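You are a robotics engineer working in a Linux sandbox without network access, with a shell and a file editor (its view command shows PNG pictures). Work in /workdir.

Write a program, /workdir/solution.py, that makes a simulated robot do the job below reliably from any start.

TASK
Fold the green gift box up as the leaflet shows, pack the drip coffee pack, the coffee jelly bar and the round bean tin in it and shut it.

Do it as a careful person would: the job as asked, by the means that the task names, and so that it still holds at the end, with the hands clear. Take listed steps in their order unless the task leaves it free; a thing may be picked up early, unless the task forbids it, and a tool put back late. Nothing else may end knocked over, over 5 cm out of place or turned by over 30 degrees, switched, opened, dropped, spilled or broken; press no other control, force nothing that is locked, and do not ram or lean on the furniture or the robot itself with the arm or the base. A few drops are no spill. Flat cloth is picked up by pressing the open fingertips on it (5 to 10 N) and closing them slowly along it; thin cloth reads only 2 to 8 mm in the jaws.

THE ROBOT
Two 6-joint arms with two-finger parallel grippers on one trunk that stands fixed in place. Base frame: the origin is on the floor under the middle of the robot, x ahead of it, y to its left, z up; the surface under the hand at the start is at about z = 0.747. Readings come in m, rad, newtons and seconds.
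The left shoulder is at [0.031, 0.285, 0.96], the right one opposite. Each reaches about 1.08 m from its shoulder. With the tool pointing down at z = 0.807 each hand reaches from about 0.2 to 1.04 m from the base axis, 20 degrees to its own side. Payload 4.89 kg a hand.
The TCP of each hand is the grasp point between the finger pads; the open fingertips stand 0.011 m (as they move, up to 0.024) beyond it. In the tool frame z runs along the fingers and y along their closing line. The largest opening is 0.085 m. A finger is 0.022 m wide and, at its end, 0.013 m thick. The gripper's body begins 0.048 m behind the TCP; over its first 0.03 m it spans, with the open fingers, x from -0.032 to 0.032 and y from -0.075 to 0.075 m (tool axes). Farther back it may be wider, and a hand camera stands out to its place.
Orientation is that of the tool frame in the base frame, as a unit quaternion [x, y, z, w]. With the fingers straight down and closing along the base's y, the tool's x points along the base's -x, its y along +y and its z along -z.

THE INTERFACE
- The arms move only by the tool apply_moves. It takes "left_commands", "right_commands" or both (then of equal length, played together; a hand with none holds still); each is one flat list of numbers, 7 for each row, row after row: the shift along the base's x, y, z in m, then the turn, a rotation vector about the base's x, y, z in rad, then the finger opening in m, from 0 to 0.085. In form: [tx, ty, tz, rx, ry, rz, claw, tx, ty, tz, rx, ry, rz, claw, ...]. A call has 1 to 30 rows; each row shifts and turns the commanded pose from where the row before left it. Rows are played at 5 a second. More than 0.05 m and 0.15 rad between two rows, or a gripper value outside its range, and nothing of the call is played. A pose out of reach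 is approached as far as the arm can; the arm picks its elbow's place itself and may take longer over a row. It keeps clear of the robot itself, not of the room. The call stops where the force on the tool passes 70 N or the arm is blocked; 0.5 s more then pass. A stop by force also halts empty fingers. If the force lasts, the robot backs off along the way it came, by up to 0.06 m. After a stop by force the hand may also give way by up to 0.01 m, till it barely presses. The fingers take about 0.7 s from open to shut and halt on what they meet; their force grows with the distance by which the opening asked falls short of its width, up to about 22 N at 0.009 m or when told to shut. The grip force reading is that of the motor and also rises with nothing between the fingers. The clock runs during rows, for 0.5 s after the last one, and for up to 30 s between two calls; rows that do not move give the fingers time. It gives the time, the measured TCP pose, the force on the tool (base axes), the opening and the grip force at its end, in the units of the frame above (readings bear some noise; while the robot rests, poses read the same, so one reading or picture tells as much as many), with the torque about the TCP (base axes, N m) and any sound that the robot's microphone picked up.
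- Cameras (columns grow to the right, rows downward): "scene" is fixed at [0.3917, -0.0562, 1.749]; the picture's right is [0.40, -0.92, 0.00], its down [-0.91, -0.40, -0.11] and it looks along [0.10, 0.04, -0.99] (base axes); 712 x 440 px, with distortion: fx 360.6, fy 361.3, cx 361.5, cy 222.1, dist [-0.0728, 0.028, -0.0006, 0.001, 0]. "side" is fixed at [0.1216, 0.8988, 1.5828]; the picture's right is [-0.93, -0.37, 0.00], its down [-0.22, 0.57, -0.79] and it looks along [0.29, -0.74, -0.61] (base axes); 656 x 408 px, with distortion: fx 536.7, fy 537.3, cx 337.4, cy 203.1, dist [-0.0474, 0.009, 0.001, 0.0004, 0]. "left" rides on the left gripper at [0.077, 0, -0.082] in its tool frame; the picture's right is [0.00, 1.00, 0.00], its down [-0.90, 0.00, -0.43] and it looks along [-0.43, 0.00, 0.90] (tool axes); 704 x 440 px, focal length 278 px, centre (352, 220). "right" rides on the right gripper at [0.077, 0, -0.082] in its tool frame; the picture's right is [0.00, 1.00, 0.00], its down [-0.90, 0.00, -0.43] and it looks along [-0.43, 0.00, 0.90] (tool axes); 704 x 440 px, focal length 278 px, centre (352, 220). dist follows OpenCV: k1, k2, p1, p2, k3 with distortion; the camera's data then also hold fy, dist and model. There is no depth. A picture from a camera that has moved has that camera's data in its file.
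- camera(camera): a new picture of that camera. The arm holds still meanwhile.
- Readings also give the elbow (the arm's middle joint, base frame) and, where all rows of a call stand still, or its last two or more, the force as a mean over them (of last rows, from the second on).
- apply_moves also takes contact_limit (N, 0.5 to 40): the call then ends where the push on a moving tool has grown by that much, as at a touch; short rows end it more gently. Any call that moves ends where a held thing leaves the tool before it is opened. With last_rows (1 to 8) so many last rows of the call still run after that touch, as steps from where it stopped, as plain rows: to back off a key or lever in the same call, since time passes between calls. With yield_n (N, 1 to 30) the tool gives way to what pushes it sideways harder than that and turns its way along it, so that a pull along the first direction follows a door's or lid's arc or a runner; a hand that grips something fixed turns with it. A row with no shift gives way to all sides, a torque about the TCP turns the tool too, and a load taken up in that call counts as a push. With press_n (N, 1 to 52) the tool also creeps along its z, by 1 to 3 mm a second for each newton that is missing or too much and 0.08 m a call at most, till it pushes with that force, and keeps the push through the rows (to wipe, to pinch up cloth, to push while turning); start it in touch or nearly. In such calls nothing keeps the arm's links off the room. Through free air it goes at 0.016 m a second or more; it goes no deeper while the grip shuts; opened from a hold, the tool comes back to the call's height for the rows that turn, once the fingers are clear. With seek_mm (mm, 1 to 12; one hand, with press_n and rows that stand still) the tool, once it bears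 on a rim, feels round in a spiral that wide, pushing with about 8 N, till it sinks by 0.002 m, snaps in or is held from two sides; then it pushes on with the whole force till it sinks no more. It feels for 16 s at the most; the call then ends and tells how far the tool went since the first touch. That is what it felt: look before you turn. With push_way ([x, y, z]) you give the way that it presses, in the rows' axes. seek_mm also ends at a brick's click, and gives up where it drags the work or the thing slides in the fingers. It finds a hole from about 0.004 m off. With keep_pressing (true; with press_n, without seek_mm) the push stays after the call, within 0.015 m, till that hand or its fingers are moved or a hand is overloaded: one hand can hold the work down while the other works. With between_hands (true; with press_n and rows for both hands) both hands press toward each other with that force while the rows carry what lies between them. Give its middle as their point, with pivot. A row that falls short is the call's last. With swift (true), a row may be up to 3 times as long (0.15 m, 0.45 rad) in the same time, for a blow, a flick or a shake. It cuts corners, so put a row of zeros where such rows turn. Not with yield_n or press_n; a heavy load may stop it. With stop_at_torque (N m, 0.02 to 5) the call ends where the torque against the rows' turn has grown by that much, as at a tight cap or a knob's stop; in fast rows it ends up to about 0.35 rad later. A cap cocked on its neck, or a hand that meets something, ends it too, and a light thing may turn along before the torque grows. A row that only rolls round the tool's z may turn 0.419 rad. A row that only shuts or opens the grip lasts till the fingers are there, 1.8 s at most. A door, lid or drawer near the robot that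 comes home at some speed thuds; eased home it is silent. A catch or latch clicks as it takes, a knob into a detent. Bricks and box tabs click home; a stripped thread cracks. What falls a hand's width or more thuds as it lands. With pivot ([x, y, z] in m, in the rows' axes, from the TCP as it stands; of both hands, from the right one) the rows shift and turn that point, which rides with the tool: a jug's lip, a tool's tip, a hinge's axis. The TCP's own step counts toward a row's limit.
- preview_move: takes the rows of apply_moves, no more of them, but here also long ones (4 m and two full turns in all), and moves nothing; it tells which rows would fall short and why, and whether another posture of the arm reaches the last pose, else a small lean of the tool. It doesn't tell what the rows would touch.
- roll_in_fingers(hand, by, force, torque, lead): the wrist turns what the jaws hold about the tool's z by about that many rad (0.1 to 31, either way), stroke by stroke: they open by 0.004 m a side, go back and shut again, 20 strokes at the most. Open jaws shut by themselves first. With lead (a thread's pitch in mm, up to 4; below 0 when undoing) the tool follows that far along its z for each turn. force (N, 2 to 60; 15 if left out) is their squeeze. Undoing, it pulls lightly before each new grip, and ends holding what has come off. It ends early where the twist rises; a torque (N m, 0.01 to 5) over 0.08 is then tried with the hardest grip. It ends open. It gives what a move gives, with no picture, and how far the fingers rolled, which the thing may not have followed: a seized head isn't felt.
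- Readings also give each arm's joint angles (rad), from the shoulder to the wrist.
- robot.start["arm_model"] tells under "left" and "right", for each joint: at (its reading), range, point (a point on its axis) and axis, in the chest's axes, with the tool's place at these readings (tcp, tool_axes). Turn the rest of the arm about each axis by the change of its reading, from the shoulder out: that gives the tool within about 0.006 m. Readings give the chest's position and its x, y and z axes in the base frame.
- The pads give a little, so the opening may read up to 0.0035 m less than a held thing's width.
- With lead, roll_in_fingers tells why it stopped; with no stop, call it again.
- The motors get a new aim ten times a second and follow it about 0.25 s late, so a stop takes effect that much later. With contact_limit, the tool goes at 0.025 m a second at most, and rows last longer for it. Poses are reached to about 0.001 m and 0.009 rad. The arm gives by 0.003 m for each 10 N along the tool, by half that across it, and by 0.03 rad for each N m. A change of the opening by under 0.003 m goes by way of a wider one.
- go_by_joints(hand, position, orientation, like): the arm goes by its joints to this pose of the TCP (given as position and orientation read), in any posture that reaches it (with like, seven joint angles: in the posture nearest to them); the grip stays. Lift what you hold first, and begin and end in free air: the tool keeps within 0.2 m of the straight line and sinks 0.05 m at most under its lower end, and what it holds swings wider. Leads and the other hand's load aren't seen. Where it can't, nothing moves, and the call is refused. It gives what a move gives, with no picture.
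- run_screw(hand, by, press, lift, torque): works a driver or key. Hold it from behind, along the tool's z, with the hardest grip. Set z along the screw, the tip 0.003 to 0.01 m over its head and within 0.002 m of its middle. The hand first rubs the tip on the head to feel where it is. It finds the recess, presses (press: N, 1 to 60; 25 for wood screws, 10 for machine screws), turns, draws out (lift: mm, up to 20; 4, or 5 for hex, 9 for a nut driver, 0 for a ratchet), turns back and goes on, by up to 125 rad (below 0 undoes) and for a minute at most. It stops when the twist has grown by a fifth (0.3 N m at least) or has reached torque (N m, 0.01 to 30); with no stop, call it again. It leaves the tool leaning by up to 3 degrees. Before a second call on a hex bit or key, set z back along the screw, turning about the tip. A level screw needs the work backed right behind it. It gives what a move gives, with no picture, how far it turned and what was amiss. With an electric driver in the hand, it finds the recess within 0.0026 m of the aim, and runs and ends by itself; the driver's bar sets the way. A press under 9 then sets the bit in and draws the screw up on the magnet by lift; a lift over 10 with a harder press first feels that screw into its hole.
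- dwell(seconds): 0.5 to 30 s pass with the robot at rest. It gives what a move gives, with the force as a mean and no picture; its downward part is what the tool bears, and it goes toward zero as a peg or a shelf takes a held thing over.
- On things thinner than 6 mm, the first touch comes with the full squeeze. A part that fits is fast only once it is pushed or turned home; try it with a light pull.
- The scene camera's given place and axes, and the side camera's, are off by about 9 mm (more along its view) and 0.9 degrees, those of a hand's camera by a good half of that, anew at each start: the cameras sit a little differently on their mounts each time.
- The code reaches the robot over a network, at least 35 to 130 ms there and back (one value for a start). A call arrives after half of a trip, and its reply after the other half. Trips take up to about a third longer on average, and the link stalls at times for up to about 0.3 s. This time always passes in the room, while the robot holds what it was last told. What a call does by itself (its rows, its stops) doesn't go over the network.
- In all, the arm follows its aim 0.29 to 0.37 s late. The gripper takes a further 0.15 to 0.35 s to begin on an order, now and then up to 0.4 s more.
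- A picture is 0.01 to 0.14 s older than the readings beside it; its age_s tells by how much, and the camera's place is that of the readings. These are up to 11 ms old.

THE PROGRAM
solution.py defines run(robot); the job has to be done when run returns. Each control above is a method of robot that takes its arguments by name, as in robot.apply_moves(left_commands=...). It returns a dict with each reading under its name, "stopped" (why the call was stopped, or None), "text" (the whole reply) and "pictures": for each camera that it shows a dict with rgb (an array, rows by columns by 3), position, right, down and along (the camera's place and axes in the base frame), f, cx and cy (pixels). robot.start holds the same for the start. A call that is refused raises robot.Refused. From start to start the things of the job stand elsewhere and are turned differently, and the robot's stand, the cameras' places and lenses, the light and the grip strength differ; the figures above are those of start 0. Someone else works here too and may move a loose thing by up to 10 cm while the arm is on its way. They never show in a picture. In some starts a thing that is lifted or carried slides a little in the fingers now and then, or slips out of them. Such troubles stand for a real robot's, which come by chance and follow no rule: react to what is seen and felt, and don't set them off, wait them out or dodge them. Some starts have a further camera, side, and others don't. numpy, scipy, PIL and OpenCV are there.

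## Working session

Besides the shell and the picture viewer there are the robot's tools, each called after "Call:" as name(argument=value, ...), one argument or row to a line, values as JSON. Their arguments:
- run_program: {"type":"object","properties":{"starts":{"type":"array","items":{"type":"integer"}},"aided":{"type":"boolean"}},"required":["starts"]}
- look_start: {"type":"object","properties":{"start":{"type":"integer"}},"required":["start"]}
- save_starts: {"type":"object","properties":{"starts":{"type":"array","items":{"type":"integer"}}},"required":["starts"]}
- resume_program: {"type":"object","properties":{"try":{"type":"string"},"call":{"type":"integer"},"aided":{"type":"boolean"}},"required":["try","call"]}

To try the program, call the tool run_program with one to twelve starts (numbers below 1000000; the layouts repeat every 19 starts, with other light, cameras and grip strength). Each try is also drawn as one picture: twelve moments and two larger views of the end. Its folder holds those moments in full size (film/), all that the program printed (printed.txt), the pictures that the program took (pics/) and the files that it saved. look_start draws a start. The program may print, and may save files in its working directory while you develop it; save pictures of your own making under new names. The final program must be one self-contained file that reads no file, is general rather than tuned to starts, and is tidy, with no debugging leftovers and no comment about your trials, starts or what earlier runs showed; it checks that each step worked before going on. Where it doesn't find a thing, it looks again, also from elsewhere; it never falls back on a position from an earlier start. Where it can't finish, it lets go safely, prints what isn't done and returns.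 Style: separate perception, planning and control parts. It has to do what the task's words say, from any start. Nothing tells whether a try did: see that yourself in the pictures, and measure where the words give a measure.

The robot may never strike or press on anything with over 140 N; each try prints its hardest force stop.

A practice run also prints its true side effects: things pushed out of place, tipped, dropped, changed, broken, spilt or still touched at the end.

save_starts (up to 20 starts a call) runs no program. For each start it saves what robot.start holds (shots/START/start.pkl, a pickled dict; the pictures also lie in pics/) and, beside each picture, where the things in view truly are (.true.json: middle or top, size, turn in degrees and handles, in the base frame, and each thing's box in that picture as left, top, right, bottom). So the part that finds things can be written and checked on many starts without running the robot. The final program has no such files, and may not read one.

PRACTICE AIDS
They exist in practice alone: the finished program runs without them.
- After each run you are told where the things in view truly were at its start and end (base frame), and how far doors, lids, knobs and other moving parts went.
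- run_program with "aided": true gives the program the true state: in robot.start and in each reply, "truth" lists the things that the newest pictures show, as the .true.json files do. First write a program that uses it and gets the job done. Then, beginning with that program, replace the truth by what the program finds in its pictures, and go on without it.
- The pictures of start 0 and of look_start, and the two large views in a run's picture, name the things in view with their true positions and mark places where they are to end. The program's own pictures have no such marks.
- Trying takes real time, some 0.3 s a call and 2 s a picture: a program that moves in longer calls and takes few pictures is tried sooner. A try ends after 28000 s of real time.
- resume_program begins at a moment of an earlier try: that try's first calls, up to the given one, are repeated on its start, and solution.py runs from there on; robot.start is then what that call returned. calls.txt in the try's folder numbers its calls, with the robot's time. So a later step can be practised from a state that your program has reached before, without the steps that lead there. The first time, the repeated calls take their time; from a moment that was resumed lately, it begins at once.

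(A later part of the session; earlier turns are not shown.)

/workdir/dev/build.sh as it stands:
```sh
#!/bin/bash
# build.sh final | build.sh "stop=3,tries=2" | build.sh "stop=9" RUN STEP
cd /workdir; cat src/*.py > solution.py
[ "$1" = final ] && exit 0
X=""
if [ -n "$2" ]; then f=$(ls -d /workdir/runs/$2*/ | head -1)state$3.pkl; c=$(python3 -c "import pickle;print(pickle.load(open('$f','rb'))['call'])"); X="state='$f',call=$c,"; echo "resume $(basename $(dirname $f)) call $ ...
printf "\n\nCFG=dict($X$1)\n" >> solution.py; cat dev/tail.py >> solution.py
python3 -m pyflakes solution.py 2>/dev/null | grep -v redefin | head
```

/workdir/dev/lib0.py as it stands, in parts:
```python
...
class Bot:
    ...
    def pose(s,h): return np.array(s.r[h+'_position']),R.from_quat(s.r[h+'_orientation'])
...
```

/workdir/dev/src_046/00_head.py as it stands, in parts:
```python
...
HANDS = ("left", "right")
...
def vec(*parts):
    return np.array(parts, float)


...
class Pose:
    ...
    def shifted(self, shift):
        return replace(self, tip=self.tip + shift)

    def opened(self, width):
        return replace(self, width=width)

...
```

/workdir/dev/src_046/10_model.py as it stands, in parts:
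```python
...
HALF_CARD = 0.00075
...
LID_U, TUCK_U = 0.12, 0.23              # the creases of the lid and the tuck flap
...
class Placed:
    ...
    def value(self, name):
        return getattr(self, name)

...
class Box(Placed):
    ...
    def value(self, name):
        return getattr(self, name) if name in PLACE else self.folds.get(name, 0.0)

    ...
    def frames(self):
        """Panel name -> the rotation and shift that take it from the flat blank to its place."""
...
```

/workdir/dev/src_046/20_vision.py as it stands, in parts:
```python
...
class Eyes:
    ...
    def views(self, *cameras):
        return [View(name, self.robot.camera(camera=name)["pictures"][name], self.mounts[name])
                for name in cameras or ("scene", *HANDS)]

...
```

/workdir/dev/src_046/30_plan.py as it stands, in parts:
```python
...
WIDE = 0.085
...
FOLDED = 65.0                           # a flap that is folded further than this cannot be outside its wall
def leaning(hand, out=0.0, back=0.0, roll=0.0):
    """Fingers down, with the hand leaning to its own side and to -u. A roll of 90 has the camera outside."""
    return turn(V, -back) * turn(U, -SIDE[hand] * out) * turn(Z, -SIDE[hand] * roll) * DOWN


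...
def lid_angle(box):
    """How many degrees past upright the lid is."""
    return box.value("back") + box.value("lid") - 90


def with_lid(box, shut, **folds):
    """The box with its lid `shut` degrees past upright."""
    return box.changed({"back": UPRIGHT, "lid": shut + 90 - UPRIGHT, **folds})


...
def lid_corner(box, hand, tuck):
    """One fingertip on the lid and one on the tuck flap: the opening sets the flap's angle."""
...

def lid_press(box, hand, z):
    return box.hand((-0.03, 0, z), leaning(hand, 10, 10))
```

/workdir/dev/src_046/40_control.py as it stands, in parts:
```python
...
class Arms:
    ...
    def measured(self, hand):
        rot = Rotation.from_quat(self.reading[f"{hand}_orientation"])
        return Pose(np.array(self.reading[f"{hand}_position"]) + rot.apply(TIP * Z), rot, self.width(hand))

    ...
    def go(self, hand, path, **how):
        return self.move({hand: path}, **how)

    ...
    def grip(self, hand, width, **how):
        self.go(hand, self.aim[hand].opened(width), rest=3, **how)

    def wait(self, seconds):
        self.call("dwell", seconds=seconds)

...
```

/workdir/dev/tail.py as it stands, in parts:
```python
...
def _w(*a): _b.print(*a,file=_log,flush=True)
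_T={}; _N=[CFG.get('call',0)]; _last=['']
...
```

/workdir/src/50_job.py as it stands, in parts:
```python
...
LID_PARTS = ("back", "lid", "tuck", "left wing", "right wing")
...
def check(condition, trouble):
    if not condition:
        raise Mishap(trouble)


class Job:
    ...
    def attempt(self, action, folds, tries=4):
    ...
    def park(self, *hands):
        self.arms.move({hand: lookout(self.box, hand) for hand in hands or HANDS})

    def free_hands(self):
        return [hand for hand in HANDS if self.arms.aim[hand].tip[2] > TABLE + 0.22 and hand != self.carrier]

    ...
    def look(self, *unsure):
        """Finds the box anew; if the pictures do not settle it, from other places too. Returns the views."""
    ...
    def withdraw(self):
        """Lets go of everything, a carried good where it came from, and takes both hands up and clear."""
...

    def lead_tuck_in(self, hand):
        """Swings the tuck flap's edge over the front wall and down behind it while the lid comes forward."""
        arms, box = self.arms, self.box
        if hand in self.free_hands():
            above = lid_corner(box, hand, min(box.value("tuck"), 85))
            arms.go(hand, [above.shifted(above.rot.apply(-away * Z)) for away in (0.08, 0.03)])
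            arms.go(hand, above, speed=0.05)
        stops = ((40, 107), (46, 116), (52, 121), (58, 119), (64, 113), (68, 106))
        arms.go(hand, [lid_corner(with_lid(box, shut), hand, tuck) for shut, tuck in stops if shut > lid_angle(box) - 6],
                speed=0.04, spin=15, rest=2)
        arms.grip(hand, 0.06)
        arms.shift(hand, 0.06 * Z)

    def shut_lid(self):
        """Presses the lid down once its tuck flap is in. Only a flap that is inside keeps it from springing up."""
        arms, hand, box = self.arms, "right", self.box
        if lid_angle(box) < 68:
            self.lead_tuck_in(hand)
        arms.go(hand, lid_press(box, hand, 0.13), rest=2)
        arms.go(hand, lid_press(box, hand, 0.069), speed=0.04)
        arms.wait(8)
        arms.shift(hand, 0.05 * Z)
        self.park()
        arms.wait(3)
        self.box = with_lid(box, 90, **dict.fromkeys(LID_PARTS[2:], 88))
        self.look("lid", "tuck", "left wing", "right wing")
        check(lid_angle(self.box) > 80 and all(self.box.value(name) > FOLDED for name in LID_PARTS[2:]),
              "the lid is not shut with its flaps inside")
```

```bash
cd /workdir; sed -i "s/^def _ab(n): return .*/def _ab(n): return ''.join(w[0] for w in n.split()) if ' ' in n else 'lid' if n=='lid' else n[:2]/" dev/tail.py; ls runs/047_start12 runs/047_start12/film; sed -n '/^== 15/,$p' runs/046_start12/log.txt | sed -E 's/ (cof|jel|bea)=\([^)]*\)//g' | tail -22 | cut -c1-170; tail -42 runs/047_start12/calls.txt | head -20 | cut -c1-200
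```

```text
runs/047_start12:
calls.txt
film
film.png
log.txt
looks.jsonl
pics
printed.txt
solution.py

runs/047_start12/film:
00_0s.png
01_42s.png
02_69s.png
03_108s.png
04_159s.png
05_231s.png
06_288s.png
07_399s.png
08_549s.png
09_706s.png
10_745s.png
11_770s.png
  449 663s fold_wings:1531<fold_flaps:1487 R[0,0,0]w30.0 ba=90
LOOK 452 look:1098<fold_wings:1533 ag0.86 d0.2 e(1.4,-1.4,-1.3) lfe=80/90 rw=96/87
  453 668s fold_tuck:1550<fold_flaps:1490 R[1,1,0]w49.8 yaw=-5
  454 671s fold_tuck:1552<fold_flaps:1490 R[-2,0,0]w50.3 tu=139
  455 679s fold_tuck:1554<fold_flaps:1490  
  456 680s fold_tuck:1555<fold_flaps:1490 R[0,0,0]w49.9 tu=98
  457 682s fold_tuck:1557<fold_flaps:1490 L[0,0,0]w72.4 lw=87
  458 684s fold_tuck:1558<fold_flaps:1490 L[0,-1,0]w72.4 
  459 688s park:1080<fold_tuck:1559 L[0,-1,0]w85.1 
LOOK 462 look:1098<fold_tuck:1561 ag0.91 d0.2 e(1.2,0.5,-0.4) lfe=82/90 rw=96/87
== 16 shut the lid call 462 real 916s
  463 693s shut_lid:1566 R[-1,0,2]w44.7 y=70 li=66 lw=89 rw=89 tu=105
  464 695s shut_lid:1568 R[1,0,0]w60.4 
  465 696s shut_lid:1569 R[0,1,1]w60.4 
  466 700s shut_lid:1570 R[-1,0,0]w0.0 
  467 702s shut_lid:1571 R[-1,1,1]w0.0 li=89 tu=91
  468 711s shut_lid:1572  
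  469 712s shut_lid:1573 R[0,-1,-1]w0.0 
  470 714s park:1080<shut_lid:1574 L[0,0,-1]w85.1 R[0,0,1]w85.4 
  471 718s shut_lid:1575  
LOOK 474 look:1098<shut_lid:1577 ag0.92 d0.2 e(0.9,-0.9,-0.3) lfe=81/90 li=85/89 lw=88/89 rw=88/89 tu=92/91
== end call 474 real 945s
461 687.2 s camera
462 687.3 s camera
463 689.3 s apply_moves
464 690.4 s apply_moves
465 691.3 s go_by_joints
466 692.4 s apply_moves
467 695.5 s apply_moves
468 706.2 s dwell
469 706.2 s camera
470 706.5 s camera
471 706.6 s camera
472 711.7 s apply_moves
473 713.0 s apply_moves
474 717.8 s apply_moves
475 719.7 s apply_moves
476 720.8 s apply_moves
477 724.3 s apply_moves
478 726.6 s apply_moves
479 735.2 s dwell
480 736.3 s apply_moves
```

View /workdir/runs/047_start12/film.png

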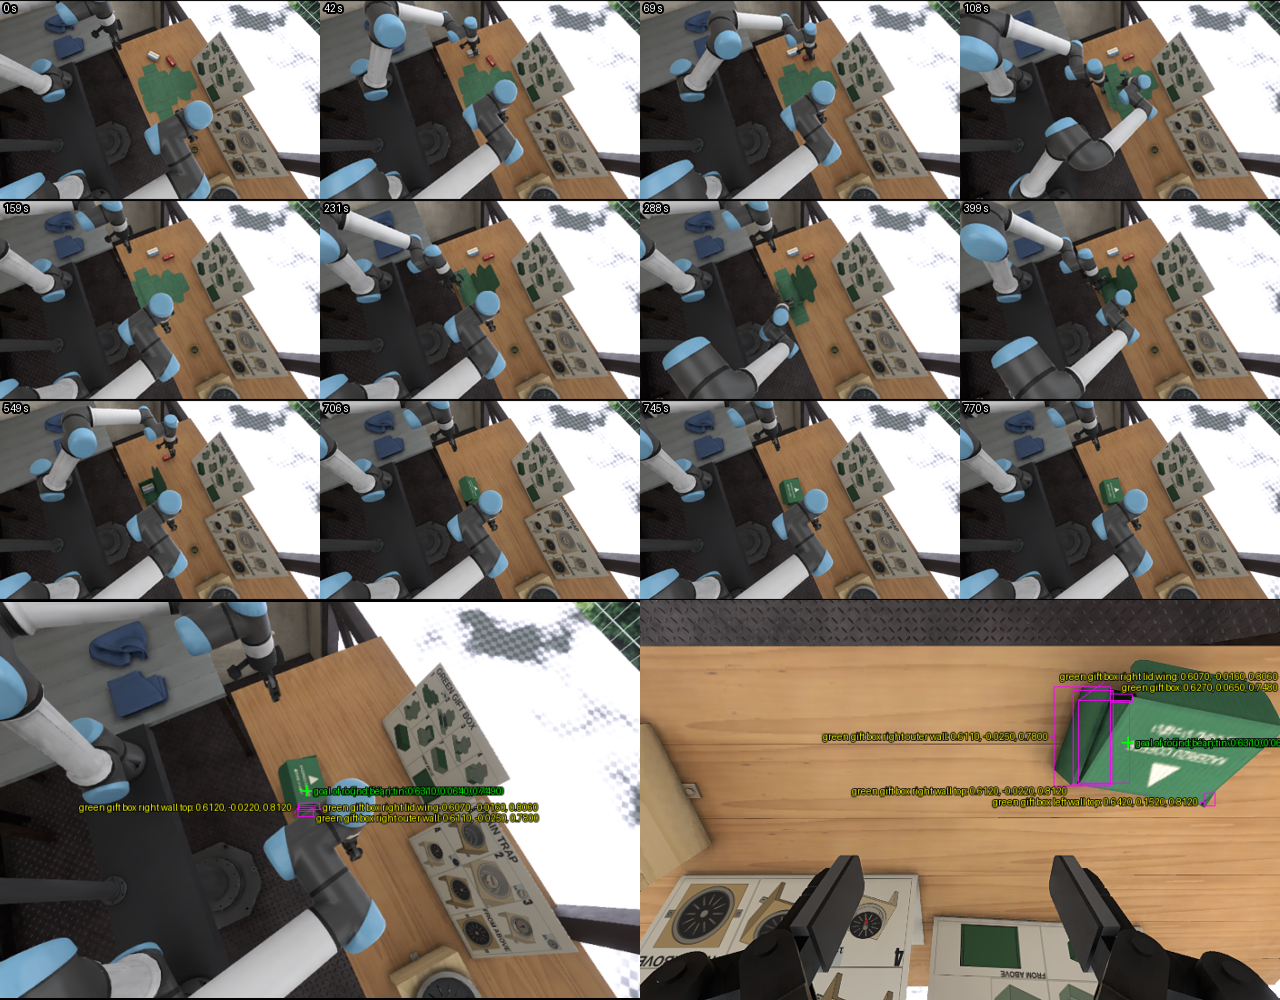

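```bash
cd /workdir; cat > dev/e1.py <<'E'
job.withdraw(); arms.wait(10); job.look(*LID_PARTS)
hand='right'; box=job.box
_w('BOX',{k:round(v) for k,v in box.folds.items()})
above = lid_corner(box, hand, min(box.value("tuck"), 85))
arms.go(hand, [above.shifted(above.rot.apply(-away * Z)) for away in (0.08, 0.03)])
arms.go(hand, above, speed=0.05)
for shut,tuck in ((40, 107), (46, 116), (52, 121), (58, 119), (64, 113), (68, 106),(72,102)):
    p=lid_corner(with_lid(box, shut), hand, tuck)
    arms.go(hand, p, speed=0.04, spin=15, rest=2)
    job.eyes.views('left','right')
    _w('AT',shut,tuck,round(p.width*1e3,1),{k:_T[k]['now'] for k in ('back','lid','tuck','front')}, np.round((arms.measured(hand).tip-p.tip)*1e3,1))
E
dev/build.sh "exp='e1'" 046_start12 16
```

```text
resume 046_start12 call 462
```

Call:
resume_program(
  try="046_start12",
  call=462,
  aided=true,
)

```text
start 12: the program ran to its end; ended at 729 s after 32 calls; force stops 0; side effects: gift front is still touched; gift lid is still touched; gift flap is still touched; picture: runs/048_start12/film.png
truly, at the start (base frame, m): green gift box middle [0.662, 0.08, 0.748], turned -96.0 degrees; drip coffee pack middle [0.75, 0.351, 0.758], turned -55.0 degrees; green gift box inside top [0.666, 0.08, 0.749], turned -96.0 degrees; coffee jelly bar middle [0.854, 0.253, 0.757], turned 98.0 degrees; round bean tin middle [0.706, -0.396, 0.758], turned 154.0 degrees; green gift box left front ear middle [0.588, 0.202, 0.748], turned to -0.0 degrees (shut 90.0, open 0.0); green gift box right inner wall middle [0.642, -0.11, 0.748], turned to 0.0 degrees (shut 90.0, open 0.0); green gift box left inner wall middle [0.683, 0.27, 0.748], turned to 0.0 degrees (shut 90.0, open 0.0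); green gift box left wall top middle [0.679, 0.236, 0.748], turned to 0.0 degrees (shut 90.0, open 0.0); green gift box right wall top middle [0.645, -0.076, 0.748], turned to 0.0 degrees (shut 90.0, open 0.0); green gift box left outer wall middle [0.675, 0.202, 0.748], turned to -0.0 degrees (shut 90.0, open 0.0); green gift box right outer wall middle [0.649, -0.042, 0.748], turned to -0.0 degrees (shut 90.0, open 0.0); green gift box right back ear middle [0.736, -0.042, 0.748], turned to 0.0 degrees (shut 90.0, open 0.0); green gift box front wall middle [0.575, 0.089, 0.748], turned to 0.0 degrees (shut 90.0, open 0.0); green gift box right front ear middle [0.564, -0.023, 0.748], turned to -0.0 degrees (shut 90.0, open 0.0); green gift box left back ear middle [0.76, 0.183, 0.748], turned to 0.0 degrees (shut 90.0, open 0.0)
truly, at the end (base frame, m): green gift box middle [0.611, 0.069, 0.748], turned -95.0 degrees; drip coffee pack middle [0.614, 0.117, 0.76], turned -6.0 degrees; coffee jelly bar middle [0.605, 0.008, 0.759], turned 175.0 degrees; round bean tin middle [0.61, 0.058, 0.76], turned 150.0 degrees; green gift box tuck flap middle [0.563, 0.073, 0.817], turned to 109.8 degrees (shut 90.0, open 0.0); green gift box lid middle [0.614, 0.069, 0.829], turned to 70.6 degrees (shut 90.0, open 0.0); green gift box front wall middle [0.552, 0.074, 0.779], turned to 83.4 degrees (shut 90.0, open 0.0); green gift box right lid wing middle [0.598, -0.013, 0.807], turned to 88.7 degrees (shut 90.0, open 0.0); green gift box left lid wing middle [0.612, 0.152, 0.807], turned to 88.7 degrees (shut 90.0, open 0.0); green gift box right wall top middle [0.604, -0.019, 0.812], turned to 84.4 degrees (shut 90.0, open 0.0); green gift box left wall top middle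 [0.619, 0.157, 0.812], turned to 82.0 degrees (shut 90.0, open 0.0); green gift box right front ear middle [0.569, -0.016, 0.781], turned to 89.5 degrees (shut 90.0, open 0.0); green gift box left front ear middle [0.584, 0.16, 0.781], turned to 89.5 degrees (shut 90.0, open 0.0); green gift box right inner wall middle [0.604, -0.017, 0.781], turned to 94.9 degrees (shut 90.0, open 0.0); green gift box left inner wall middle [0.618, 0.155, 0.781], turned to 97.3 degrees (shut 90.0, open 0.0); green gift box back wall middle [0.666, 0.064, 0.78], turned to 91.2 degrees (shut 90.0, open 0.0)
truly, parts that move: green gift box left front ear turns from 90 (shut) to 0 (open) degrees: -0 at the start, -0 to 89.5 on the way, 89.5 at the end; green gift box right inner wall turns from 90 (shut) to 0 (open) degrees: 0 at the start, 0 to 94.9 on the way, 94.9 at the end; green gift box left inner wall turns from 90 (shut) to 0 (open) degrees: 0 at the start, 0 to 97.4 on the way, 97.3 at the end; green gift box left wall top turns from 90 (shut) to 0 (open) degrees: 0 at the start, 0 to 82 on the way, 82 at the end; green gift box right wall top turns from 90 (shut) to 0 (open) degrees: 0 at the start, 0 to 84.4 on the way, 84.4 at the end; green gift box left outer wall turns from 90 (shut) to 0 (open) degrees: -0 at the start, -0 to 89.6 on the way, 89.6 at the end; green gift box right outer wall turns from 90 (shut) to 0 (open) degrees: -0 at the start, -0 to 89.6 on the way, 89.6 at the end; green gift box right back ear turns from 90 (shut) to 0 (open) degrees: 0 at the start, 0 to 0 on the way, 0 at the end
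```

```bash
cd /workdir; grep -E "AT|BOX|LOOK" runs/048_start12/log.txt | cut -c1-260; ls runs/048_start12/pics | tail -20
```

```text
LOOK 471 look:1098 ag0.89 d0.3 e(1.4,0.1,-0.3) tu=82/83 lid=35/35 rw=96/87 lw=79/87 rb=94/84 lb=89/82 ba=91/91 lfe=82/90
BOX {'front': 83, 'back': 91, 'lid': 35, 'tuck': 82, 'left front ear': 82, 'left back ear': 86, 'left wing': 79, 'left outer': 90, 'left bridge': 89, 'left inner': 88, 'right front ear': 84, 'right back ear': 86, 'right wing': 96, 'right outer': 91, 'right bri
AT 40 107 44.0 {'back': 90.7, 'lid': 39.1, 'tuck': 109.9, 'front': 83.9} [-0.6 -0.9 -0.1]
AT 46 116 39.4 {'back': 90.7, 'lid': 43.2, 'tuck': 118.3, 'front': 83.9} [-0.2 -0.1  0.1]
AT 52 121 36.8 {'back': 90.9, 'lid': 49.6, 'tuck': 122.0, 'front': 83.8} [-0.2 -0.2 -0.4]
AT 58 119 37.8 {'back': 91.2, 'lid': 55.9, 'tuck': 119.0, 'front': 83.8} [-0.2  0.1 -0.6]
AT 64 113 41.0 {'back': 91.2, 'lid': 62.3, 'tuck': 116.2, 'front': 83.8} [-0.5  0.2 -0.2]
AT 68 106 44.5 {'back': 91.2, 'lid': 65.9, 'tuck': 108.2, 'front': 83.7} [-0.2 -0.2 -0.3]
AT 72 102 46.5 {'back': 91.2, 'lid': 70.6, 'tuck': 109.9, 'front': 83.4} [-0.9 -0.5 -0.2]
531_left.json
531_left.png
532_right.json
532_right.png
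534_left.json
534_left.png
535_right.json
535_right.png
537_left.json
537_left.png
538_right.json
538_right.png
540_left.json
540_left.png
541_right.json
541_right.png
543_left.json
543_left.png
544_right.json
544_right.png
```

```bash
cd /workdir; python3 - <<'E'
p='src/50_job.py'; s=open(p).read()
old=s[s.index('    def lead_tuck_in(self, hand):'):]
new='''    def shut_lid(self):
        """Swings the tuck flap's edge in behind the front wall and, without letting go, presses the lid down.
        Only a flap that is inside keeps the lid from springing up again."""
        arms, hand = self.arms, "right"
        path = lid_closing(self.box, hand)
        if hand in self.free_hands():
            astride = path[0].opened(WIDE)
            arms.go(hand, [astride.shifted(astride.rot.apply(-away * Z)) for away in (0.08, 0.03)])
            arms.go(hand, astride, speed=0.05)
            arms.grip(hand, path[0].width)
        arms.go(hand, path, speed=0.04, spin=15)
        arms.wait(8)
        arms.shift(hand, 0.08 * Z)
        self.park()
        arms.wait(3)
        self.box = with_lid(self.box, 90, **dict.fromkeys(LID_PARTS[2:], 88))
        self.look("lid", "tuck", "left wing", "right wing")
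        check(lid_angle(self.box) > 80 and all(self.box.value(name) > FOLDED for name in LID_PARTS[2:]),
              "the lid is not shut with its flaps inside")
'''
s=s.replace(old,new); open(p,'w').write(s)
p='src/30_plan.py'; s=open(p).read()
old=s[s.index('def lid_press('):]
new='''def lid_press(box, hand, back):
    """The open hand with its rear fingertip on the lid, and the other one in front of the tuck flap."""
    rot, shift = box.frames()["lid"]
    return box.hand(rot @ vec(TUCK_U - 0.036, 0, -HALF_CARD) + shift, leaning(hand, 0, back, 90), 0.0445, finger=U)


def lid_closing(box, hand):
    """The hand's way from the lid's present angle until it is shut."""
    stops = [(lid_corner, *stop) for stop in ((40, 107), (46, 116), (52, 121), (58, 119), (64, 113), (68, 106))]
    stops += [(lid_press, *stop) for stop in ((72, 18), (78, 5), (84, -3), (89, -3))]
    return [pose(with_lid(box, shut), hand, angle) for pose, shut, angle in stops if shut > min(lid_angle(box) - 6, 80)]


'''
s=s.replace(old,new); open(p,'w').write(s)
E
cat > dev/e1.py <<'E'
job.withdraw(); arms.wait(10); job.look(*LID_PARTS)
job.attempt(job.shut_lid, LID_PARTS, 2)
_w('== end')
job.attempt(job.shut_lid, LID_PARTS, 2)
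_w('== end')
E
dev/build.sh "exp='e1'" 046_start12 16
```

```text
resume 046_start12 call 462
```

Call:
resume_program(
  try="046_start12",
  call=462,
  aided=true,
)

```text
start 12: the program ran to its end; ended at 765 s after 31 calls; force stops 0; side effects: none; picture: runs/049_start12/film.png
truly, at the start (base frame, m): green gift box middle [0.662, 0.08, 0.748], turned -96.0 degrees; drip coffee pack middle [0.75, 0.351, 0.758], turned -55.0 degrees; green gift box inside top [0.666, 0.08, 0.749], turned -96.0 degrees; coffee jelly bar middle [0.854, 0.253, 0.757], turned 98.0 degrees; round bean tin middle [0.706, -0.396, 0.758], turned 154.0 degrees; green gift box left front ear middle [0.588, 0.202, 0.748], turned to -0.0 degrees (shut 90.0, open 0.0); green gift box right inner wall middle [0.642, -0.11, 0.748], turned to 0.0 degrees (shut 90.0, open 0.0); green gift box left inner wall middle [0.683, 0.27, 0.748], turned to 0.0 degrees (shut 90.0, open 0.0); green gift box left wall top middle [0.679, 0.236, 0.748], turned to 0.0 degrees (shut 90.0, open 0.0); green gift box right wall top middle [0.645, -0.076, 0.748], turned to 0.0 degrees (shut 90.0, open 0.0); green gift box left outer wall middle [0.675, 0.202, 0.748], turned to -0.0 degrees (shut 90.0, open 0.0); green gift box right outer wall middle [0.649, -0.042, 0.748], turned to -0.0 degrees (shut 90.0, open 0.0); green gift box right back ear middle [0.736, -0.042, 0.748], turned to 0.0 degrees (shut 90.0, open 0.0); green gift box front wall middle [0.575, 0.089, 0.748], turned to 0.0 degrees (shut 90.0, open 0.0); green gift box right front ear middle [0.564, -0.023, 0.748], turned to -0.0 degrees (shut 90.0, open 0.0); green gift box left back ear middle [0.76, 0.183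, 0.748], turned to 0.0 degrees (shut 90.0, open 0.0)
truly, at the end (base frame, m): green gift box middle [0.612, 0.07, 0.748], turned -95.0 degrees; drip coffee pack middle [0.614, 0.118, 0.76], turned -6.0 degrees; coffee jelly bar middle [0.605, 0.009, 0.759], turned 175.0 degrees; round bean tin middle [0.611, 0.059, 0.76], turned 149.0 degrees; green gift box right wall top middle [0.604, -0.019, 0.812], turned to 84.3 degrees (shut 90.0, open 0.0); green gift box left wall top middle [0.62, 0.158, 0.812], turned to 83.5 degrees (shut 90.0, open 0.0); green gift box right lid wing middle [0.603, -0.013, 0.789], turned to 89.0 degrees (shut 90.0, open 0.0); green gift box left lid wing middle [0.618, 0.153, 0.789], turned to 88.4 degrees (shut 90.0, open 0.0); green gift box right outer wall middle [0.604, -0.021, 0.78], turned to 89.6 degrees (shut 90.0, open 0.0); green gift box left outer wall middle [0.62, 0.16, 0.78], turned to 89.6 degrees (shut 90.0, open 0.0); green gift box left front ear middle [0.585, 0.161, 0.781], turned to 89.5 degrees (shut 90.0, open 0.0); green gift box right inner wall middle [0.604, -0.016, 0.781], turned to 95.0 degrees (shut 90.0, open 0.0); green gift box left inner wall middle [0.62, 0.156, 0.781], turned to 96.5 degrees (shut 90.0, open 0.0); green gift box right front ear middle [0.569, -0.015, 0.781], turned to 89.5 degrees (shut 90.0, open 0.0); green gift box lid middle [0.612, 0.07, 0.813], turned to 88.1 degrees (shut 90.0, open 0.0); green gift box tuck flap middle [0.557, 0.075, 0.784], turned to 90.9 degrees (shut 90.0, open 0.0)
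truly, parts that move: green gift box left front ear turns from 90 (shut) to 0 (open) degrees: -0 at the start, -0 to 89.5 on the way, 89.5 at the end; green gift box right inner wall turns from 90 (shut) to 0 (open) degrees: 0 at the start, 0 to 95 on the way, 95 at the end; green gift box left inner wall turns from 90 (shut) to 0 (open) degrees: 0 at the start, 0 to 96.5 on the way, 96.5 at the end; green gift box left wall top turns from 90 (shut) to 0 (open) degrees: 0 at the start, 0 to 83.5 on the way, 83.5 at the end; green gift box right wall top turns from 90 (shut) to 0 (open) degrees: 0 at the start, 0 to 84.4 on the way, 84.3 at the end; green gift box left outer wall turns from 90 (shut) to 0 (open) degrees: -0 at the start, -0 to 89.6 on the way, 89.6 at the end; green gift box right outer wall turns from 90 (shut) to 0 (open) degrees: -0 at the start, -0 to 89.6 on the way, 89.6 at the end; green gift box right back ear turns from 90 (shut) to 0 (open) degrees: 0 at the start, 0 to 0 on the way, 0 at the end
```

```bash
cd /workdir; cat runs/049_start12/log.txt | cut -c1-200 | sed -E 's/ (cof|jel|bea)=\([^)]*\)//g' | tail -n +7
```

```text
LOOK 471 look:1107 ag0.89 d0.3 e(1.4,0.1,-0.3) tu=82/83 lid=35/35 rw=96/87 lw=79/87 rb=94/84 lb=89/82 ba=91/91 lfe=82/90
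  472 712s shut_lid:1579 R[0,-1,1]w84.9 
  473 713s shut_lid:1580 R[0,0,1]w85.0 
  474 716s shut_lid:1581 R[0,-1,0]w42.6 tu=111 lid=38
  475 722s shut_lid:1582 R[-1,1,3]w44.6 tu=91 lid=88 rw=89
  476 730s shut_lid:1583  
  477 732s shut_lid:1584 R[0,0,0]w44.6 lb=84
  478 734s park:1089<shut_lid:1585 L[-1,0,0]w85.2 R[0,0,0]w85.1 
  479 738s shut_lid:1586  
LOOK 482 look:1107<shut_lid:1588 ag0.79 d0.3 e(0.5,-0.6,-0.3) tu=90/91 lid=83/88 rw=88/89 lw=88/88 rb=94/84 rfe=83/90 lfe=82/90 li=88/96
== end
  483 744s shut_lid:1579 R[0,-1,-1]w85.1 li=96
  484 745s shut_lid:1580 R[1,0,0]w85.1 
  485 747s shut_lid:1581 R[0,0,-1]w45.3 
  486 748s shut_lid:1582 R[-1,0,1]w45.3 
  487 757s shut_lid:1583  
  488 758s shut_lid:1584 R[0,0,0]w45.3 
  489 761s park:1089<shut_lid:1585 L[0,0,0]w85.2 R[0,0,1]w85.2 
  490 765s shut_lid:1586  
LOOK 493 look:1107<shut_lid:1588 ag0.79 d0.3 e(0.4,-0.5,-0.3) tu=91/91 lid=82/88 rw=88/89 lw=88/88 rb=94/84 rfe=83/90 lfe=82/90 li=88/96
== end
```

```bash
cd /workdir; python3 - <<'E'
p='src/50_job.py'; s=open(p).read()
old=s[s.index('        check(lid_angle(self.box) > 80'):]
new='''        check(min(lid_angle(self.box), self.box.value("tuck")) > 77, "the lid is not shut with its tuck flap inside")
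        check(all(self.box.value(f"{side} wing") > FOLDED for side in HANDS), "a wing is outside its wall")
'''
s=s.replace(old,new); open(p,'w').write(s)
E
dev/build.sh "tries=4"
```

```text
(no output)
```

Call:
run_program(
  starts=[19,21,23,24,26,27,32,33,34,37],
  aided=true,
)

```text
start 19: the program ran to its end; ended at 743 s after 489 calls; force stops 0; side effects: none; picture: runs/050_start19/film.png
truly, at the start (base frame, m): green gift box middle [0.391, -0.059, 0.748], turned -87.0 degrees; drip coffee pack middle [0.584, 0.166, 0.758], turned -165.0 degrees; green gift box inside top [0.395, -0.058, 0.749], turned -87.0 degrees; coffee jelly bar middle [0.552, 0.256, 0.757], turned 16.0 degrees; round bean tin middle [0.524, -0.279, 0.758], turned -25.0 degrees; leaflet middle [0.759, -0.46, 0.88], turned -90.0 degrees; green gift box left lid wing middle [0.561, 0.058, 0.748], turned to 0.0 degrees (shut 90.0, open 0.0); green gift box left back ear middle [0.471, 0.06, 0.748], turned to 0.0 degrees (shut 90.0, open 0.0); green gift box right lid wing middle [0.573, -0.155, 0.748], turned to 0.0 degrees (shut 90.0, open 0.0); green gift box left inner wall middle [0.38, 0.132, 0.748], turned to 0.0 degrees (shut 90.0, open 0.0); green gift box left wall top middle [0.382, 0.098, 0.748], turned to 0.0 degrees (shut 90.0, open 0.0); green gift box right back ear middle [0.484, -0.167, 0.748], turned to 0.0 degrees (shut 90.0, open 0.0); green gift box left outer wall middle [0.384, 0.064, 0.748], turned to -0.0 degrees (shut 90.0, open 0.0); slotted drain cover middle [0.5, -0.7, 0.879], turned -90.0 degrees; leaflet middle [0.891, 0.027, 0.88], turned -88.0 degrees; green gift box right inner wall middle [0.402, -0.249, 0.748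], turned to 0.0 degrees (shut 90.0, open 0.0)
truly, at the end (base frame, m): green gift box middle [0.542, 0.076, 0.748], turned -92.0 degrees; drip coffee pack middle [0.54, 0.128, 0.76], turned 178.0 degrees; green gift box inside top [0.546, 0.076, 0.749], turned -92.0 degrees; coffee jelly bar middle [0.54, 0.016, 0.759], turned -3.0 degrees; round bean tin middle [0.543, 0.068, 0.76], turned -29.0 degrees; green gift box left wall top middle [0.545, 0.164, 0.812], turned to 88.9 degrees (shut 90.0, open 0.0); green gift box right wall top middle [0.54, -0.013, 0.812], turned to 88.5 degrees (shut 90.0, open 0.0); green gift box left lid wing middle [0.543, 0.159, 0.789], turned to 89.0 degrees (shut 90.0, open 0.0); green gift box right lid wing middle [0.538, -0.007, 0.789], turned to 89.0 degrees (shut 90.0, open 0.0); green gift box left outer wall middle [0.545, 0.167, 0.78], turned to 89.6 degrees (shut 90.0, open 0.0); green gift box right outer wall middle [0.54, -0.015, 0.78], turned to 89.6 degrees (shut 90.0, open 0.0); green gift box left inner wall middle [0.544, 0.162, 0.781], turned to 90.5 degrees (shut 90.0, open 0.0); green gift box left front ear middle [0.513, 0.165, 0.779], turned to 89.5 degrees (shut 90.0, open 0.0); green gift box right inner wall middle [0.54, -0.01, 0.781], turned to 90.8 degrees (shut 90.0, open 0.0); green gift box left back ear middle [0.575, 0.163, 0.778], turned to 89.5 degrees (shut 90.0, open 0.0); green gift box right back ear middle [0.57, -0.014, 0.778], turned to 89.5 degrees (shut 90.0, open 0.0)
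truly, parts that move: green gift box left lid wing turns from 90 (shut) to 0 (open) degrees: 0 at the start, 0 to 94.8 on the way, 89 at the end; green gift box left back ear turns from 90 (shut) to 0 (open) degrees: 0 at the start, 0 to 138.8 on the way, 89.5 at the end; green gift box right lid wing turns from 90 (shut) to 0 (open) degrees: 0 at the start, -9 to 94.5 on the way, 89 at the end; green gift box left inner wall turns from 90 (shut) to 0 (open) degrees: 0 at the start, 0 to 95.2 on the way, 90.5 at the end; green gift box left wall top turns from 90 (shut) to 0 (open) degrees: 0 at the start, 0 to 103.7 on the way, 88.9 at the end; green gift box right back ear turns from 90 (shut) to 0 (open) degrees: 0 at the start, -0.1 to 137.8 on the way, 89.5 at the end; green gift box left outer wall turns from 90 (shut) to 0 (open) degrees: -0 at the start, -0.5 to 91.5 on the way, 89.6 at the end; green gift box right inner wall turns from 90 (shut) to 0 (open) degrees: 0 at the start, 0 to 95.8 on the way, 90.8 at the end
END

start 21: the program ran to its end; ended at 718 s after 506 calls; force stops 0; side effects: none; picture: runs/050_start21/film.png
truly, at the start (base frame, m): green gift box middle [0.577, 0.059, 0.748], turned -86.0 degrees; drip coffee pack middle [0.732, 0.291, 0.758], turned 34.0 degrees; green gift box inside top [0.581, 0.059, 0.749], turned -86.0 degrees; coffee jelly bar middle [0.576, 0.313, 0.758], turned 148.0 degrees; round bean tin middle [0.675, -0.263, 0.758], turned 147.0 degrees; green gift box left inner wall middle [0.562, 0.249, 0.748], turned to -0.0 degrees (shut 90.0, open 0.0); green gift box left wall top middle [0.565, 0.215, 0.748], turned to -0.0 degrees (shut 90.0, open 0.0); green gift box right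 inner wall middle [0.591, -0.132, 0.748], turned to -0.0 degrees (shut 90.0, open 0.0); green gift box right wall top middle [0.589, -0.098, 0.748], turned to -0.0 degrees (shut 90.0, open 0.0); green gift box left outer wall middle [0.567, 0.181, 0.748], turned to -0.0 degrees (shut 90.0, open 0.0); green gift box left front ear middle [0.482, 0.165, 0.748], turned to -0.0 degrees (shut 90.0, open 0.0); green gift box right outer wall middle [0.586, -0.064, 0.748], turned to -0.0 degrees (shut 90.0, open 0.0); green gift box right back ear middle [0.671, -0.048, 0.748], turned to 0.0 degrees (shut 90.0, open 0.0); green gift box left back ear middle [0.654, 0.178, 0.748], turned to 0.0 degrees (shut 90.0, open 0.0); green gift box right front ear middle [0.499, -0.061, 0.748], turned to -0.0 degrees (shut 90.0, open 0.0); green gift box right lid wing middle [0.76, -0.034, 0.748], turned to 0.0 degrees (shut 90.0, open 0.0)
truly, at the end (base frame, m): green gift box middle [0.576, 0.066, 0.748], turned -91.0 degrees; drip coffee pack middle [0.578, 0.117, 0.76], turned -1.0 degrees; green gift box inside top [0.58, 0.066, 0.749], turned -91.0 degrees; coffee jelly bar middle [0.573, 0.005, 0.759], turned 179.0 degrees; round bean tin middle [0.575, 0.056, 0.76], turned 145.0 degrees; green gift box left wall top middle [0.578, 0.155, 0.812], turned to 88.3 degrees (shut 90.0, open 0.0); green gift box right wall top middle [0.574, -0.022, 0.812], turned to 88.7 degrees (shut 90.0, open 0.0); green gift box left lid wing middle [0.581, 0.149, 0.788], turned to 89.0 degrees (shut 90.0, open 0.0); green gift box right lid wing middle [0.577, -0.017, 0.788], turned to 89.0 degrees (shut 90.0, open 0.0); green gift box left outer wall middle [0.578, 0.157, 0.78], turned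 to 89.6 degrees (shut 90.0, open 0.0); green gift box right outer wall middle [0.574, -0.025, 0.78], turned to 89.6 degrees (shut 90.0, open 0.0); green gift box left inner wall middle [0.578, 0.152, 0.781], turned to 91.0 degrees (shut 90.0, open 0.0); green gift box left front ear middle [0.546, 0.156, 0.779], turned to 89.5 degrees (shut 90.0, open 0.0); green gift box right inner wall middle [0.574, -0.019, 0.781], turned to 90.7 degrees (shut 90.0, open 0.0); green gift box left back ear middle [0.611, 0.154, 0.779], turned to 89.5 degrees (shut 90.0, open 0.0); green gift box right back ear middle [0.607, -0.023, 0.779], turned to 89.5 degrees (shut 90.0, open 0.0)
truly, parts that move: green gift box left inner wall turns from 90 (shut) to 0 (open) degrees: -0 at the start, -0 to 107.1 on the way, 91 at the end; green gift box left wall top turns from 90 (shut) to 0 (open) degrees: -0 at the start, -0 to 103.4 on the way, 88.3 at the end; green gift box right inner wall turns from 90 (shut) to 0 (open) degrees: -0 at the start, -0 to 96.6 on the way, 90.7 at the end; green gift box right wall top turns from 90 (shut) to 0 (open) degrees: -0 at the start, -0 to 102.3 on the way, 88.7 at the end; green gift box left outer wall turns from 90 (shut) to 0 (open) degrees: -0 at the start, -0.5 to 90.6 on the way, 89.6 at the end; green gift box left front ear turns from 90 (shut) to 0 (open) degrees: -0 at the start, -0 to 135.9 on the way, 89.5 at the end; green gift box right outer wall turns from 90 (shut) to 0 (open) degrees: -0 at the start, -0.5 to 90 on the way, 89.6 at the end; green gift box right back ear turns from 90 (shut) to 0 (open) degrees: 0 at the start, 0 to 139.1 on the way, 89.5 at the end
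END

start 23: the program ran to its end; ended at 758 s after 505 calls; force stops 0; side effects: none; picture: runs/050_start23/film.png
truly, at the start (base frame, m): green gift box middle [0.59, 0.076, 0.748], turned -53.0 degrees; drip coffee pack middle [0.657, 0.331, 0.759], turned -118.0 degrees; green gift box inside top [0.594, 0.078, 0.749], turned -53.0 degrees; coffee jelly bar middle [0.762, 0.303, 0.759], turned -56.0 degrees; round bean tin middle [0.691, -0.338, 0.758], turned 154.0 degrees; green gift box left inner wall middle [0.476, 0.229, 0.748], turned to -0.0 degrees (shut 90.0, open 0.0); green gift box left wall top middle [0.496, 0.202, 0.748], turned to -0.0 degrees (shut 90.0, open 0.0); green gift box right front ear middle [0.589, -0.067, 0.748], turned to -0.0 degrees (shut 90.0, open 0.0); green gift box left outer wall middle [0.517, 0.174, 0.748], turned to 0.0 degrees (shut 90.0, open 0.0); green gift box left back ear middle [0.592, 0.218, 0.748], turned to 0.0 degrees (shut 90.0, open 0.0); green gift box front wall middle [0.52, 0.023, 0.748], turned to -0.0 degrees (shut 90.0, open 0.0); green gift box left front ear middle [0.454, 0.115, 0.748], turned to 0.0 degrees (shut 90.0, open 0.0); green gift box right outer wall middle [0.664, -0.023, 0.748], turned to -0.0 degrees (shut 90.0, open 0.0); green gift box right wall top middle [0.685, -0.05, 0.748], turned to -0.0 degrees (shut 90.0, open 0.0); green gift box right inner wall middle [0.705, -0.077, 0.748], turned to -0.0 degrees (shut 90.0, open 0.0); green gift box left lid wing middle [0.668, 0.266, 0.748], turned to -0.0 degrees (shut 90.0, open 0.0)
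truly, at the end (base frame, m): green gift box middle [0.578, 0.067, 0.748], turned -90.0 degrees; drip coffee pack middle [0.579, 0.118, 0.76], turned -180.0 degrees; coffee jelly bar middle [0.578, 0.007, 0.759], turned 0.0 degrees; round bean tin middle [0.578, 0.057, 0.76], turned 149.0 degrees; green gift box left wall top middle [0.578, 0.155, 0.812], turned to 88.6 degrees (shut 90.0, open 0.0); green gift box right wall top middle [0.579, -0.022, 0.812], turned to 87.9 degrees (shut 90.0, open 0.0); green gift box left lid wing middle [0.577, 0.15, 0.789], turned to 89.0 degrees (shut 90.0, open 0.0); green gift box right lid wing middle [0.578, -0.016, 0.789], turned to 89.0 degrees (shut 90.0, open 0.0); green gift box left outer wall middle [0.578, 0.158, 0.78], turned to 89.6 degrees (shut 90.0, open 0.0); green gift box right outer wall middle [0.579, -0.024, 0.78], turned to 89.6 degrees (shut 90.0, open 0.0); green gift box left inner wall middle [0.578, 0.153, 0.781], turned to 90.7 degrees (shut 90.0, open 0.0); green gift box left front ear middle [0.546, 0.155, 0.779], turned to 89.5 degrees (shut 90.0, open 0.0); green gift box right inner wall middle [0.579, -0.019, 0.781], turned to 91.5 degrees (shut 90.0, open 0.0); green gift box left back ear middle [0.609, 0.155, 0.778], turned to 89.5 degrees (shut 90.0, open 0.0); green gift box right front ear middle [0.547, -0.022, 0.779], turned to 89.5 degrees (shut 90.0, open 0.0); green gift box lid middle [0.579, 0.067, 0.813], turned to 88.8 degrees (shut 90.0, open 0.0)
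truly, parts that move: green gift box left inner wall turns from 90 (shut) to 0 (open) degrees: -0 at the start, -0 to 96.4 on the way, 90.7 at the end; green gift box left wall top turns from 90 (shut) to 0 (open) degrees: -0 at the start, -0 to 103.4 on the way, 88.6 at the end; green gift box right front ear turns from 90 (shut) to 0 (open) degrees: -0 at the start, -0 to 134.5 on the way, 89.5 at the end; green gift box left outer wall turns from 90 (shut) to 0 (open) degrees: 0 at the start, -0.5 to 91.7 on the way, 89.6 at the end; green gift box left back ear turns from 90 (shut) to 0 (open) degrees: 0 at the start, 0 to 137.8 on the way, 89.5 at the end; green gift box front wall turns from 90 (shut) to 0 (open) degrees: -0 at the start, -25 to 137 on the way, 89 at the end; green gift box left front ear turns from 90 (shut) to 0 (open) degrees: 0 at the start, 0 to 137.1 on the way, 89.5 at the end; green gift box right outer wall turns from 90 (shut) to 0 (open) degrees: -0 at the start, -0.5 to 90.4 on the way, 89.6 at the end
END

start 24: the program ran to its end; ended at 529 s after 346 calls; force stops 0; side effects: none; picture: runs/050_start24/film.png
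truly, at the start (base frame, m): green gift box middle [0.719, 0.025, 0.748], turned 125.0 degrees; drip coffee pack middle [0.633, 0.453, 0.758], turned 66.0 degrees; green gift box inside top [0.715, 0.022, 0.749], turned 125.0 degrees; coffee jelly bar middle [0.96, 0.32, 0.757], turned -126.0 degrees; round bean tin middle [0.655, -0.379, 0.758], turned 170.0 degrees; green gift box left lid wing middle [0.637, -0.164, 0.748], turned to 0.0 degrees (shut 90.0, open 0.0); green gift box left back ear middle [0.714, -0.118, 0.748], turned to 0.0 degrees (shut 90.0, open 0.0); green gift box tuck flap middle [0.508, -0.125, 0.748], turned to -0.0 degrees (shut 90.0, open 0.0); green gift box lid middle [0.576, -0.077, 0.748], turned to -0.0 degrees (shut 90.0, open 0.0); green gift box back wall middle [0.647, -0.026, 0.748], turned to -0.0 degrees (shut 90.0, open 0.0); green gift box right front ear middle [0.724, 0.167, 0.748], turned to -0.0 degrees (shut 90.0, open 0.0); green gift box right inner wall middle [0.608, 0.18, 0.748], turned to 0.0 degrees (shut 90.0, open 0.0); green gift box right wall top middle [0.628, 0.153, 0.748], turned to 0.0 degrees (shut 90.0, open 0.0); green gift box left wall top middle [0.81, -0.104, 0.748], turned to 0.0 degrees (shut 90.0, open 0.0); green gift box left outer wall middle [0.79, -0.076, 0.748], turned to -0.0 degrees (shut 90.0, open 0.0); green gift box left inner wall middle [0.829, -0.131, 0.748], turned to 0.0 degrees (shut 90.0, open 0.0)
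truly, at the end (base frame, m): green gift box middle [0.649, 0.069, 0.748], turned -90.0 degrees; drip coffee pack middle [0.647, 0.119, 0.76], turned 0.0 degrees; green gift box inside top [0.653, 0.069, 0.749], turned -90.0 degrees; coffee jelly bar middle [0.96, 0.32, 0.757], turned -126.0 degrees; round bean tin middle [0.655, -0.379, 0.758], turned 170.0 degrees; green gift box left lid wing middle [0.714, 0.175, 0.868], turned to 0.3 degrees (shut 90.0, open 0.0); green gift box right lid wing middle [0.715, -0.038, 0.868], turned to -0.9 degrees (shut 90.0, open 0.0); green gift box tuck flap middle [0.721, 0.069, 0.95], turned to 0.2 degrees (shut 90.0, open 0.0); green gift box left wall top middle [0.649, 0.157, 0.812], turned to 88.7 degrees (shut 90.0, open 0.0); green gift box right wall top middle [0.65, -0.02, 0.812], turned to 87.7 degrees (shut 90.0, open 0.0); green gift box left outer wall middle [0.649, 0.16, 0.78], turned to 89.6 degrees (shut 90.0, open 0.0); green gift box right outer wall middle [0.65, -0.022, 0.78], turned to 89.6 degrees (shut 90.0, open 0.0); green gift box left inner wall middle [0.649, 0.154, 0.781], turned to 90.7 degrees (shut 90.0, open 0.0); green gift box left back ear middle [0.682, 0.157, 0.78], turned to 89.5 degrees (shut 90.0, open 0.0); green gift box right back ear middle [0.683, -0.02, 0.78], turned to 89.5 degrees (shut 90.0, open 0.0); green gift box left front ear middle [0.617, 0.157, 0.779], turned to 89.5 degrees (shut 90.0, open 0.0)
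truly, parts that move: green gift box left lid wing turns from 90 (shut) to 0 (open) degrees: 0 at the start, 0 to 0.3 on the way, 0.3 at the end; green gift box left back ear turns from 90 (shut) to 0 (open) degrees: 0 at the start, 0 to 137.4 on the way, 89.5 at the end; green gift box tuck flap turns from 90 (shut) to 0 (open) degrees: -0 at the start, -0 to 0.3 on the way, 0.2 at the end; green gift box lid turns from 90 (shut) to 0 (open) degrees: -0 at the start, -7.4 to 1.1 on the way, -0.4 at the end; green gift box back wall turns from 90 (shut) to 0 (open) degrees: -0 at the start, -0 to 88.2 on the way, 85.8 at the end; green gift box right front ear turns from 90 (shut) to 0 (open) degrees: -0 at the start, -0 to 133.6 on the way, 89.5 at the end; green gift box right inner wall turns from 90 (shut) to 0 (open) degrees: 0 at the start, 0 to 92.7 on the way, 92.6 at the end; green gift box right wall top turns from 90 (shut) to 0 (open) degrees: 0 at the start, 0 to 103 on the way, 87.7 at the end
FAILED pack the coffee jelly bar

start 26: the program ran to its end; ended at 752 s after 503 calls; force stops 0; side effects: none; picture: runs/050_start26/film.png
truly, at the start (base frame, m): green gift box middle [0.696, 0.032, 0.748], turned -69.0 degrees; drip coffee pack middle [0.672, 0.372, 0.758], turned 31.0 degrees; green gift box inside top [0.7, 0.033, 0.749], turned -69.0 degrees; coffee jelly bar middle [0.81, 0.258, 0.757], turned 35.0 degrees; round bean tin middle [0.635, -0.395, 0.758], turned -12.0 degrees; green gift box right front ear middle [0.656, -0.105, 0.748], turned to -0.0 degrees (shut 90.0, open 0.0); green gift box front wall middle [0.614, 0.0, 0.748], turned to 0.0 degrees (shut 90.0, open 0.0); green gift box right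 wall top middle [0.752, -0.115, 0.748], turned to 0.0 degrees (shut 90.0, open 0.0); green gift box right outer wall middle [0.74, -0.083, 0.748], turned to -0.0 degrees (shut 90.0, open 0.0); green gift box right inner wall middle [0.765, -0.147, 0.748], turned to 0.0 degrees (shut 90.0, open 0.0); green gift box left inner wall middle [0.628, 0.21, 0.748], turned to 0.0 degrees (shut 90.0, open 0.0); green gift box left wall top middle [0.64, 0.178, 0.748], turned to 0.0 degrees (shut 90.0, open 0.0); green gift box left back ear middle [0.737, 0.168, 0.748], turned to 0.0 degrees (shut 90.0, open 0.0); green gift box left outer wall middle [0.653, 0.146, 0.748], turned to -0.0 degrees (shut 90.0, open 0.0); green gift box right back ear middle [0.817, -0.043, 0.748], turned to 0.0 degrees (shut 90.0, open 0.0); green gift box left lid wing middle [0.823, 0.194, 0.748], turned to 0.0 degrees (shut 90.0, open 0.0)
truly, at the end (base frame, m): green gift box middle [0.646, 0.072, 0.748], turned -91.0 degrees; drip coffee pack middle [0.639, 0.124, 0.76], turned 2.0 degrees; green gift box inside top [0.65, 0.072, 0.749], turned -91.0 degrees; coffee jelly bar middle [0.642, 0.012, 0.759], turned 0.0 degrees; round bean tin middle [0.645, 0.064, 0.76], turned -12.0 degrees; green gift box left wall top middle [0.647, 0.161, 0.812], turned to 88.7 degrees (shut 90.0, open 0.0); green gift box right wall top middle [0.644, -0.016, 0.812], turned to 88.5 degrees (shut 90.0, open 0.0); green gift box left lid wing middle [0.651, 0.155, 0.789], turned to 89.0 degrees (shut 90.0, open 0.0); green gift box right lid wing middle [0.648, -0.011, 0.789], turned to 89.0 degrees (shut 90.0, open 0.0); green gift box left outer wall middle [0.647, 0.163, 0.78], turned to 89.6 degrees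 (shut 90.0, open 0.0); green gift box left inner wall middle [0.647, 0.158, 0.781], turned to 90.7 degrees (shut 90.0, open 0.0); green gift box right outer wall middle [0.644, -0.019, 0.78], turned to 89.6 degrees (shut 90.0, open 0.0); green gift box left front ear middle [0.616, 0.162, 0.779], turned to 89.5 degrees (shut 90.0, open 0.0); green gift box left back ear middle [0.681, 0.16, 0.78], turned to 89.5 degrees (shut 90.0, open 0.0); green gift box right inner wall middle [0.644, -0.014, 0.781], turned to 90.8 degrees (shut 90.0, open 0.0); green gift box right back ear middle [0.677, -0.017, 0.78], turned to 89.5 degrees (shut 90.0, open 0.0)
truly, parts that move: green gift box right front ear turns from 90 (shut) to 0 (open) degrees: -0 at the start, -0 to 132 on the way, 89.5 at the end; green gift box front wall turns from 90 (shut) to 0 (open) degrees: 0 at the start, -27 to 136.9 on the way, 88.7 at the end; green gift box right wall top turns from 90 (shut) to 0 (open) degrees: 0 at the start, 0 to 93.3 on the way, 88.5 at the end; green gift box right outer wall turns from 90 (shut) to 0 (open) degrees: -0 at the start, -0 to 90.4 on the way, 89.6 at the end; green gift box right inner wall turns from 90 (shut) to 0 (open) degrees: 0 at the start, 0 to 99 on the way, 90.8 at the end; green gift box left inner wall turns from 90 (shut) to 0 (open) degrees: 0 at the start, 0 to 98 on the way, 90.7 at the end; green gift box left wall top turns from 90 (shut) to 0 (open) degrees: 0 at the start, 0 to 95.4 on the way, 88.7 at the end; green gift box left back ear turns from 90 (shut) to 0 (open) degrees: 0 at the start, 0 to 139.1 on the way, 89.5 at the end
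END

start 27: the program ran to its end; ended at 764 s after 508 calls; force stops 0; side effects: none; picture: runs/050_start27/film.png
truly, at the start (base frame, m): green gift box middle [0.707, 0.159, 0.748], turned -61.0 degrees; drip coffee pack middle [0.71, 0.468, 0.758], turned -36.0 degrees; green gift box inside top [0.71, 0.161, 0.749], turned -61.0 degrees; coffee jelly bar middle [0.882, 0.33, 0.759], turned -61.0 degrees; round bean tin middle [0.702, -0.23, 0.758], turned -28.0 degrees; green gift box left inner wall middle [0.613, 0.326, 0.748], turned to -0.0 degrees (shut 90.0, open 0.0); green gift box left wall top middle [0.63, 0.296, 0.748], turned to -0.0 degrees (shut 90.0, open 0.0); green gift box left front ear middle [0.576, 0.216, 0.748], turned to 0.0 degrees (shut 90.0, open 0.0); green gift box left outer wall middle [0.646, 0.267, 0.748], turned to 0.0 degrees (shut 90.0, open 0.0); green gift box right front ear middle [0.687, 0.018, 0.748], turned to -0.0 degrees (shut 90.0, open 0.0); green gift box front wall middle [0.63, 0.116, 0.748], turned to 0.0 degrees (shut 90.0, open 0.0); green gift box left back ear middle [0.726, 0.3, 0.748], turned to 0.0 degrees (shut 90.0, open 0.0); green gift box right outer wall middle [0.767, 0.052, 0.748], turned to -0.0 degrees (shut 90.0, open 0.0); green gift box right wall top middle [0.784, 0.022, 0.748], turned to -0.0 degrees (shut 90.0, open 0.0); green gift box right inner wall middle [0.8, -0.007, 0.748], turned to -0.0 degrees (shut 90.0, open 0.0); green gift box left lid wing middle [0.808, 0.339, 0.748], turned to 0.0 degrees (shut 90.0, open 0.0)
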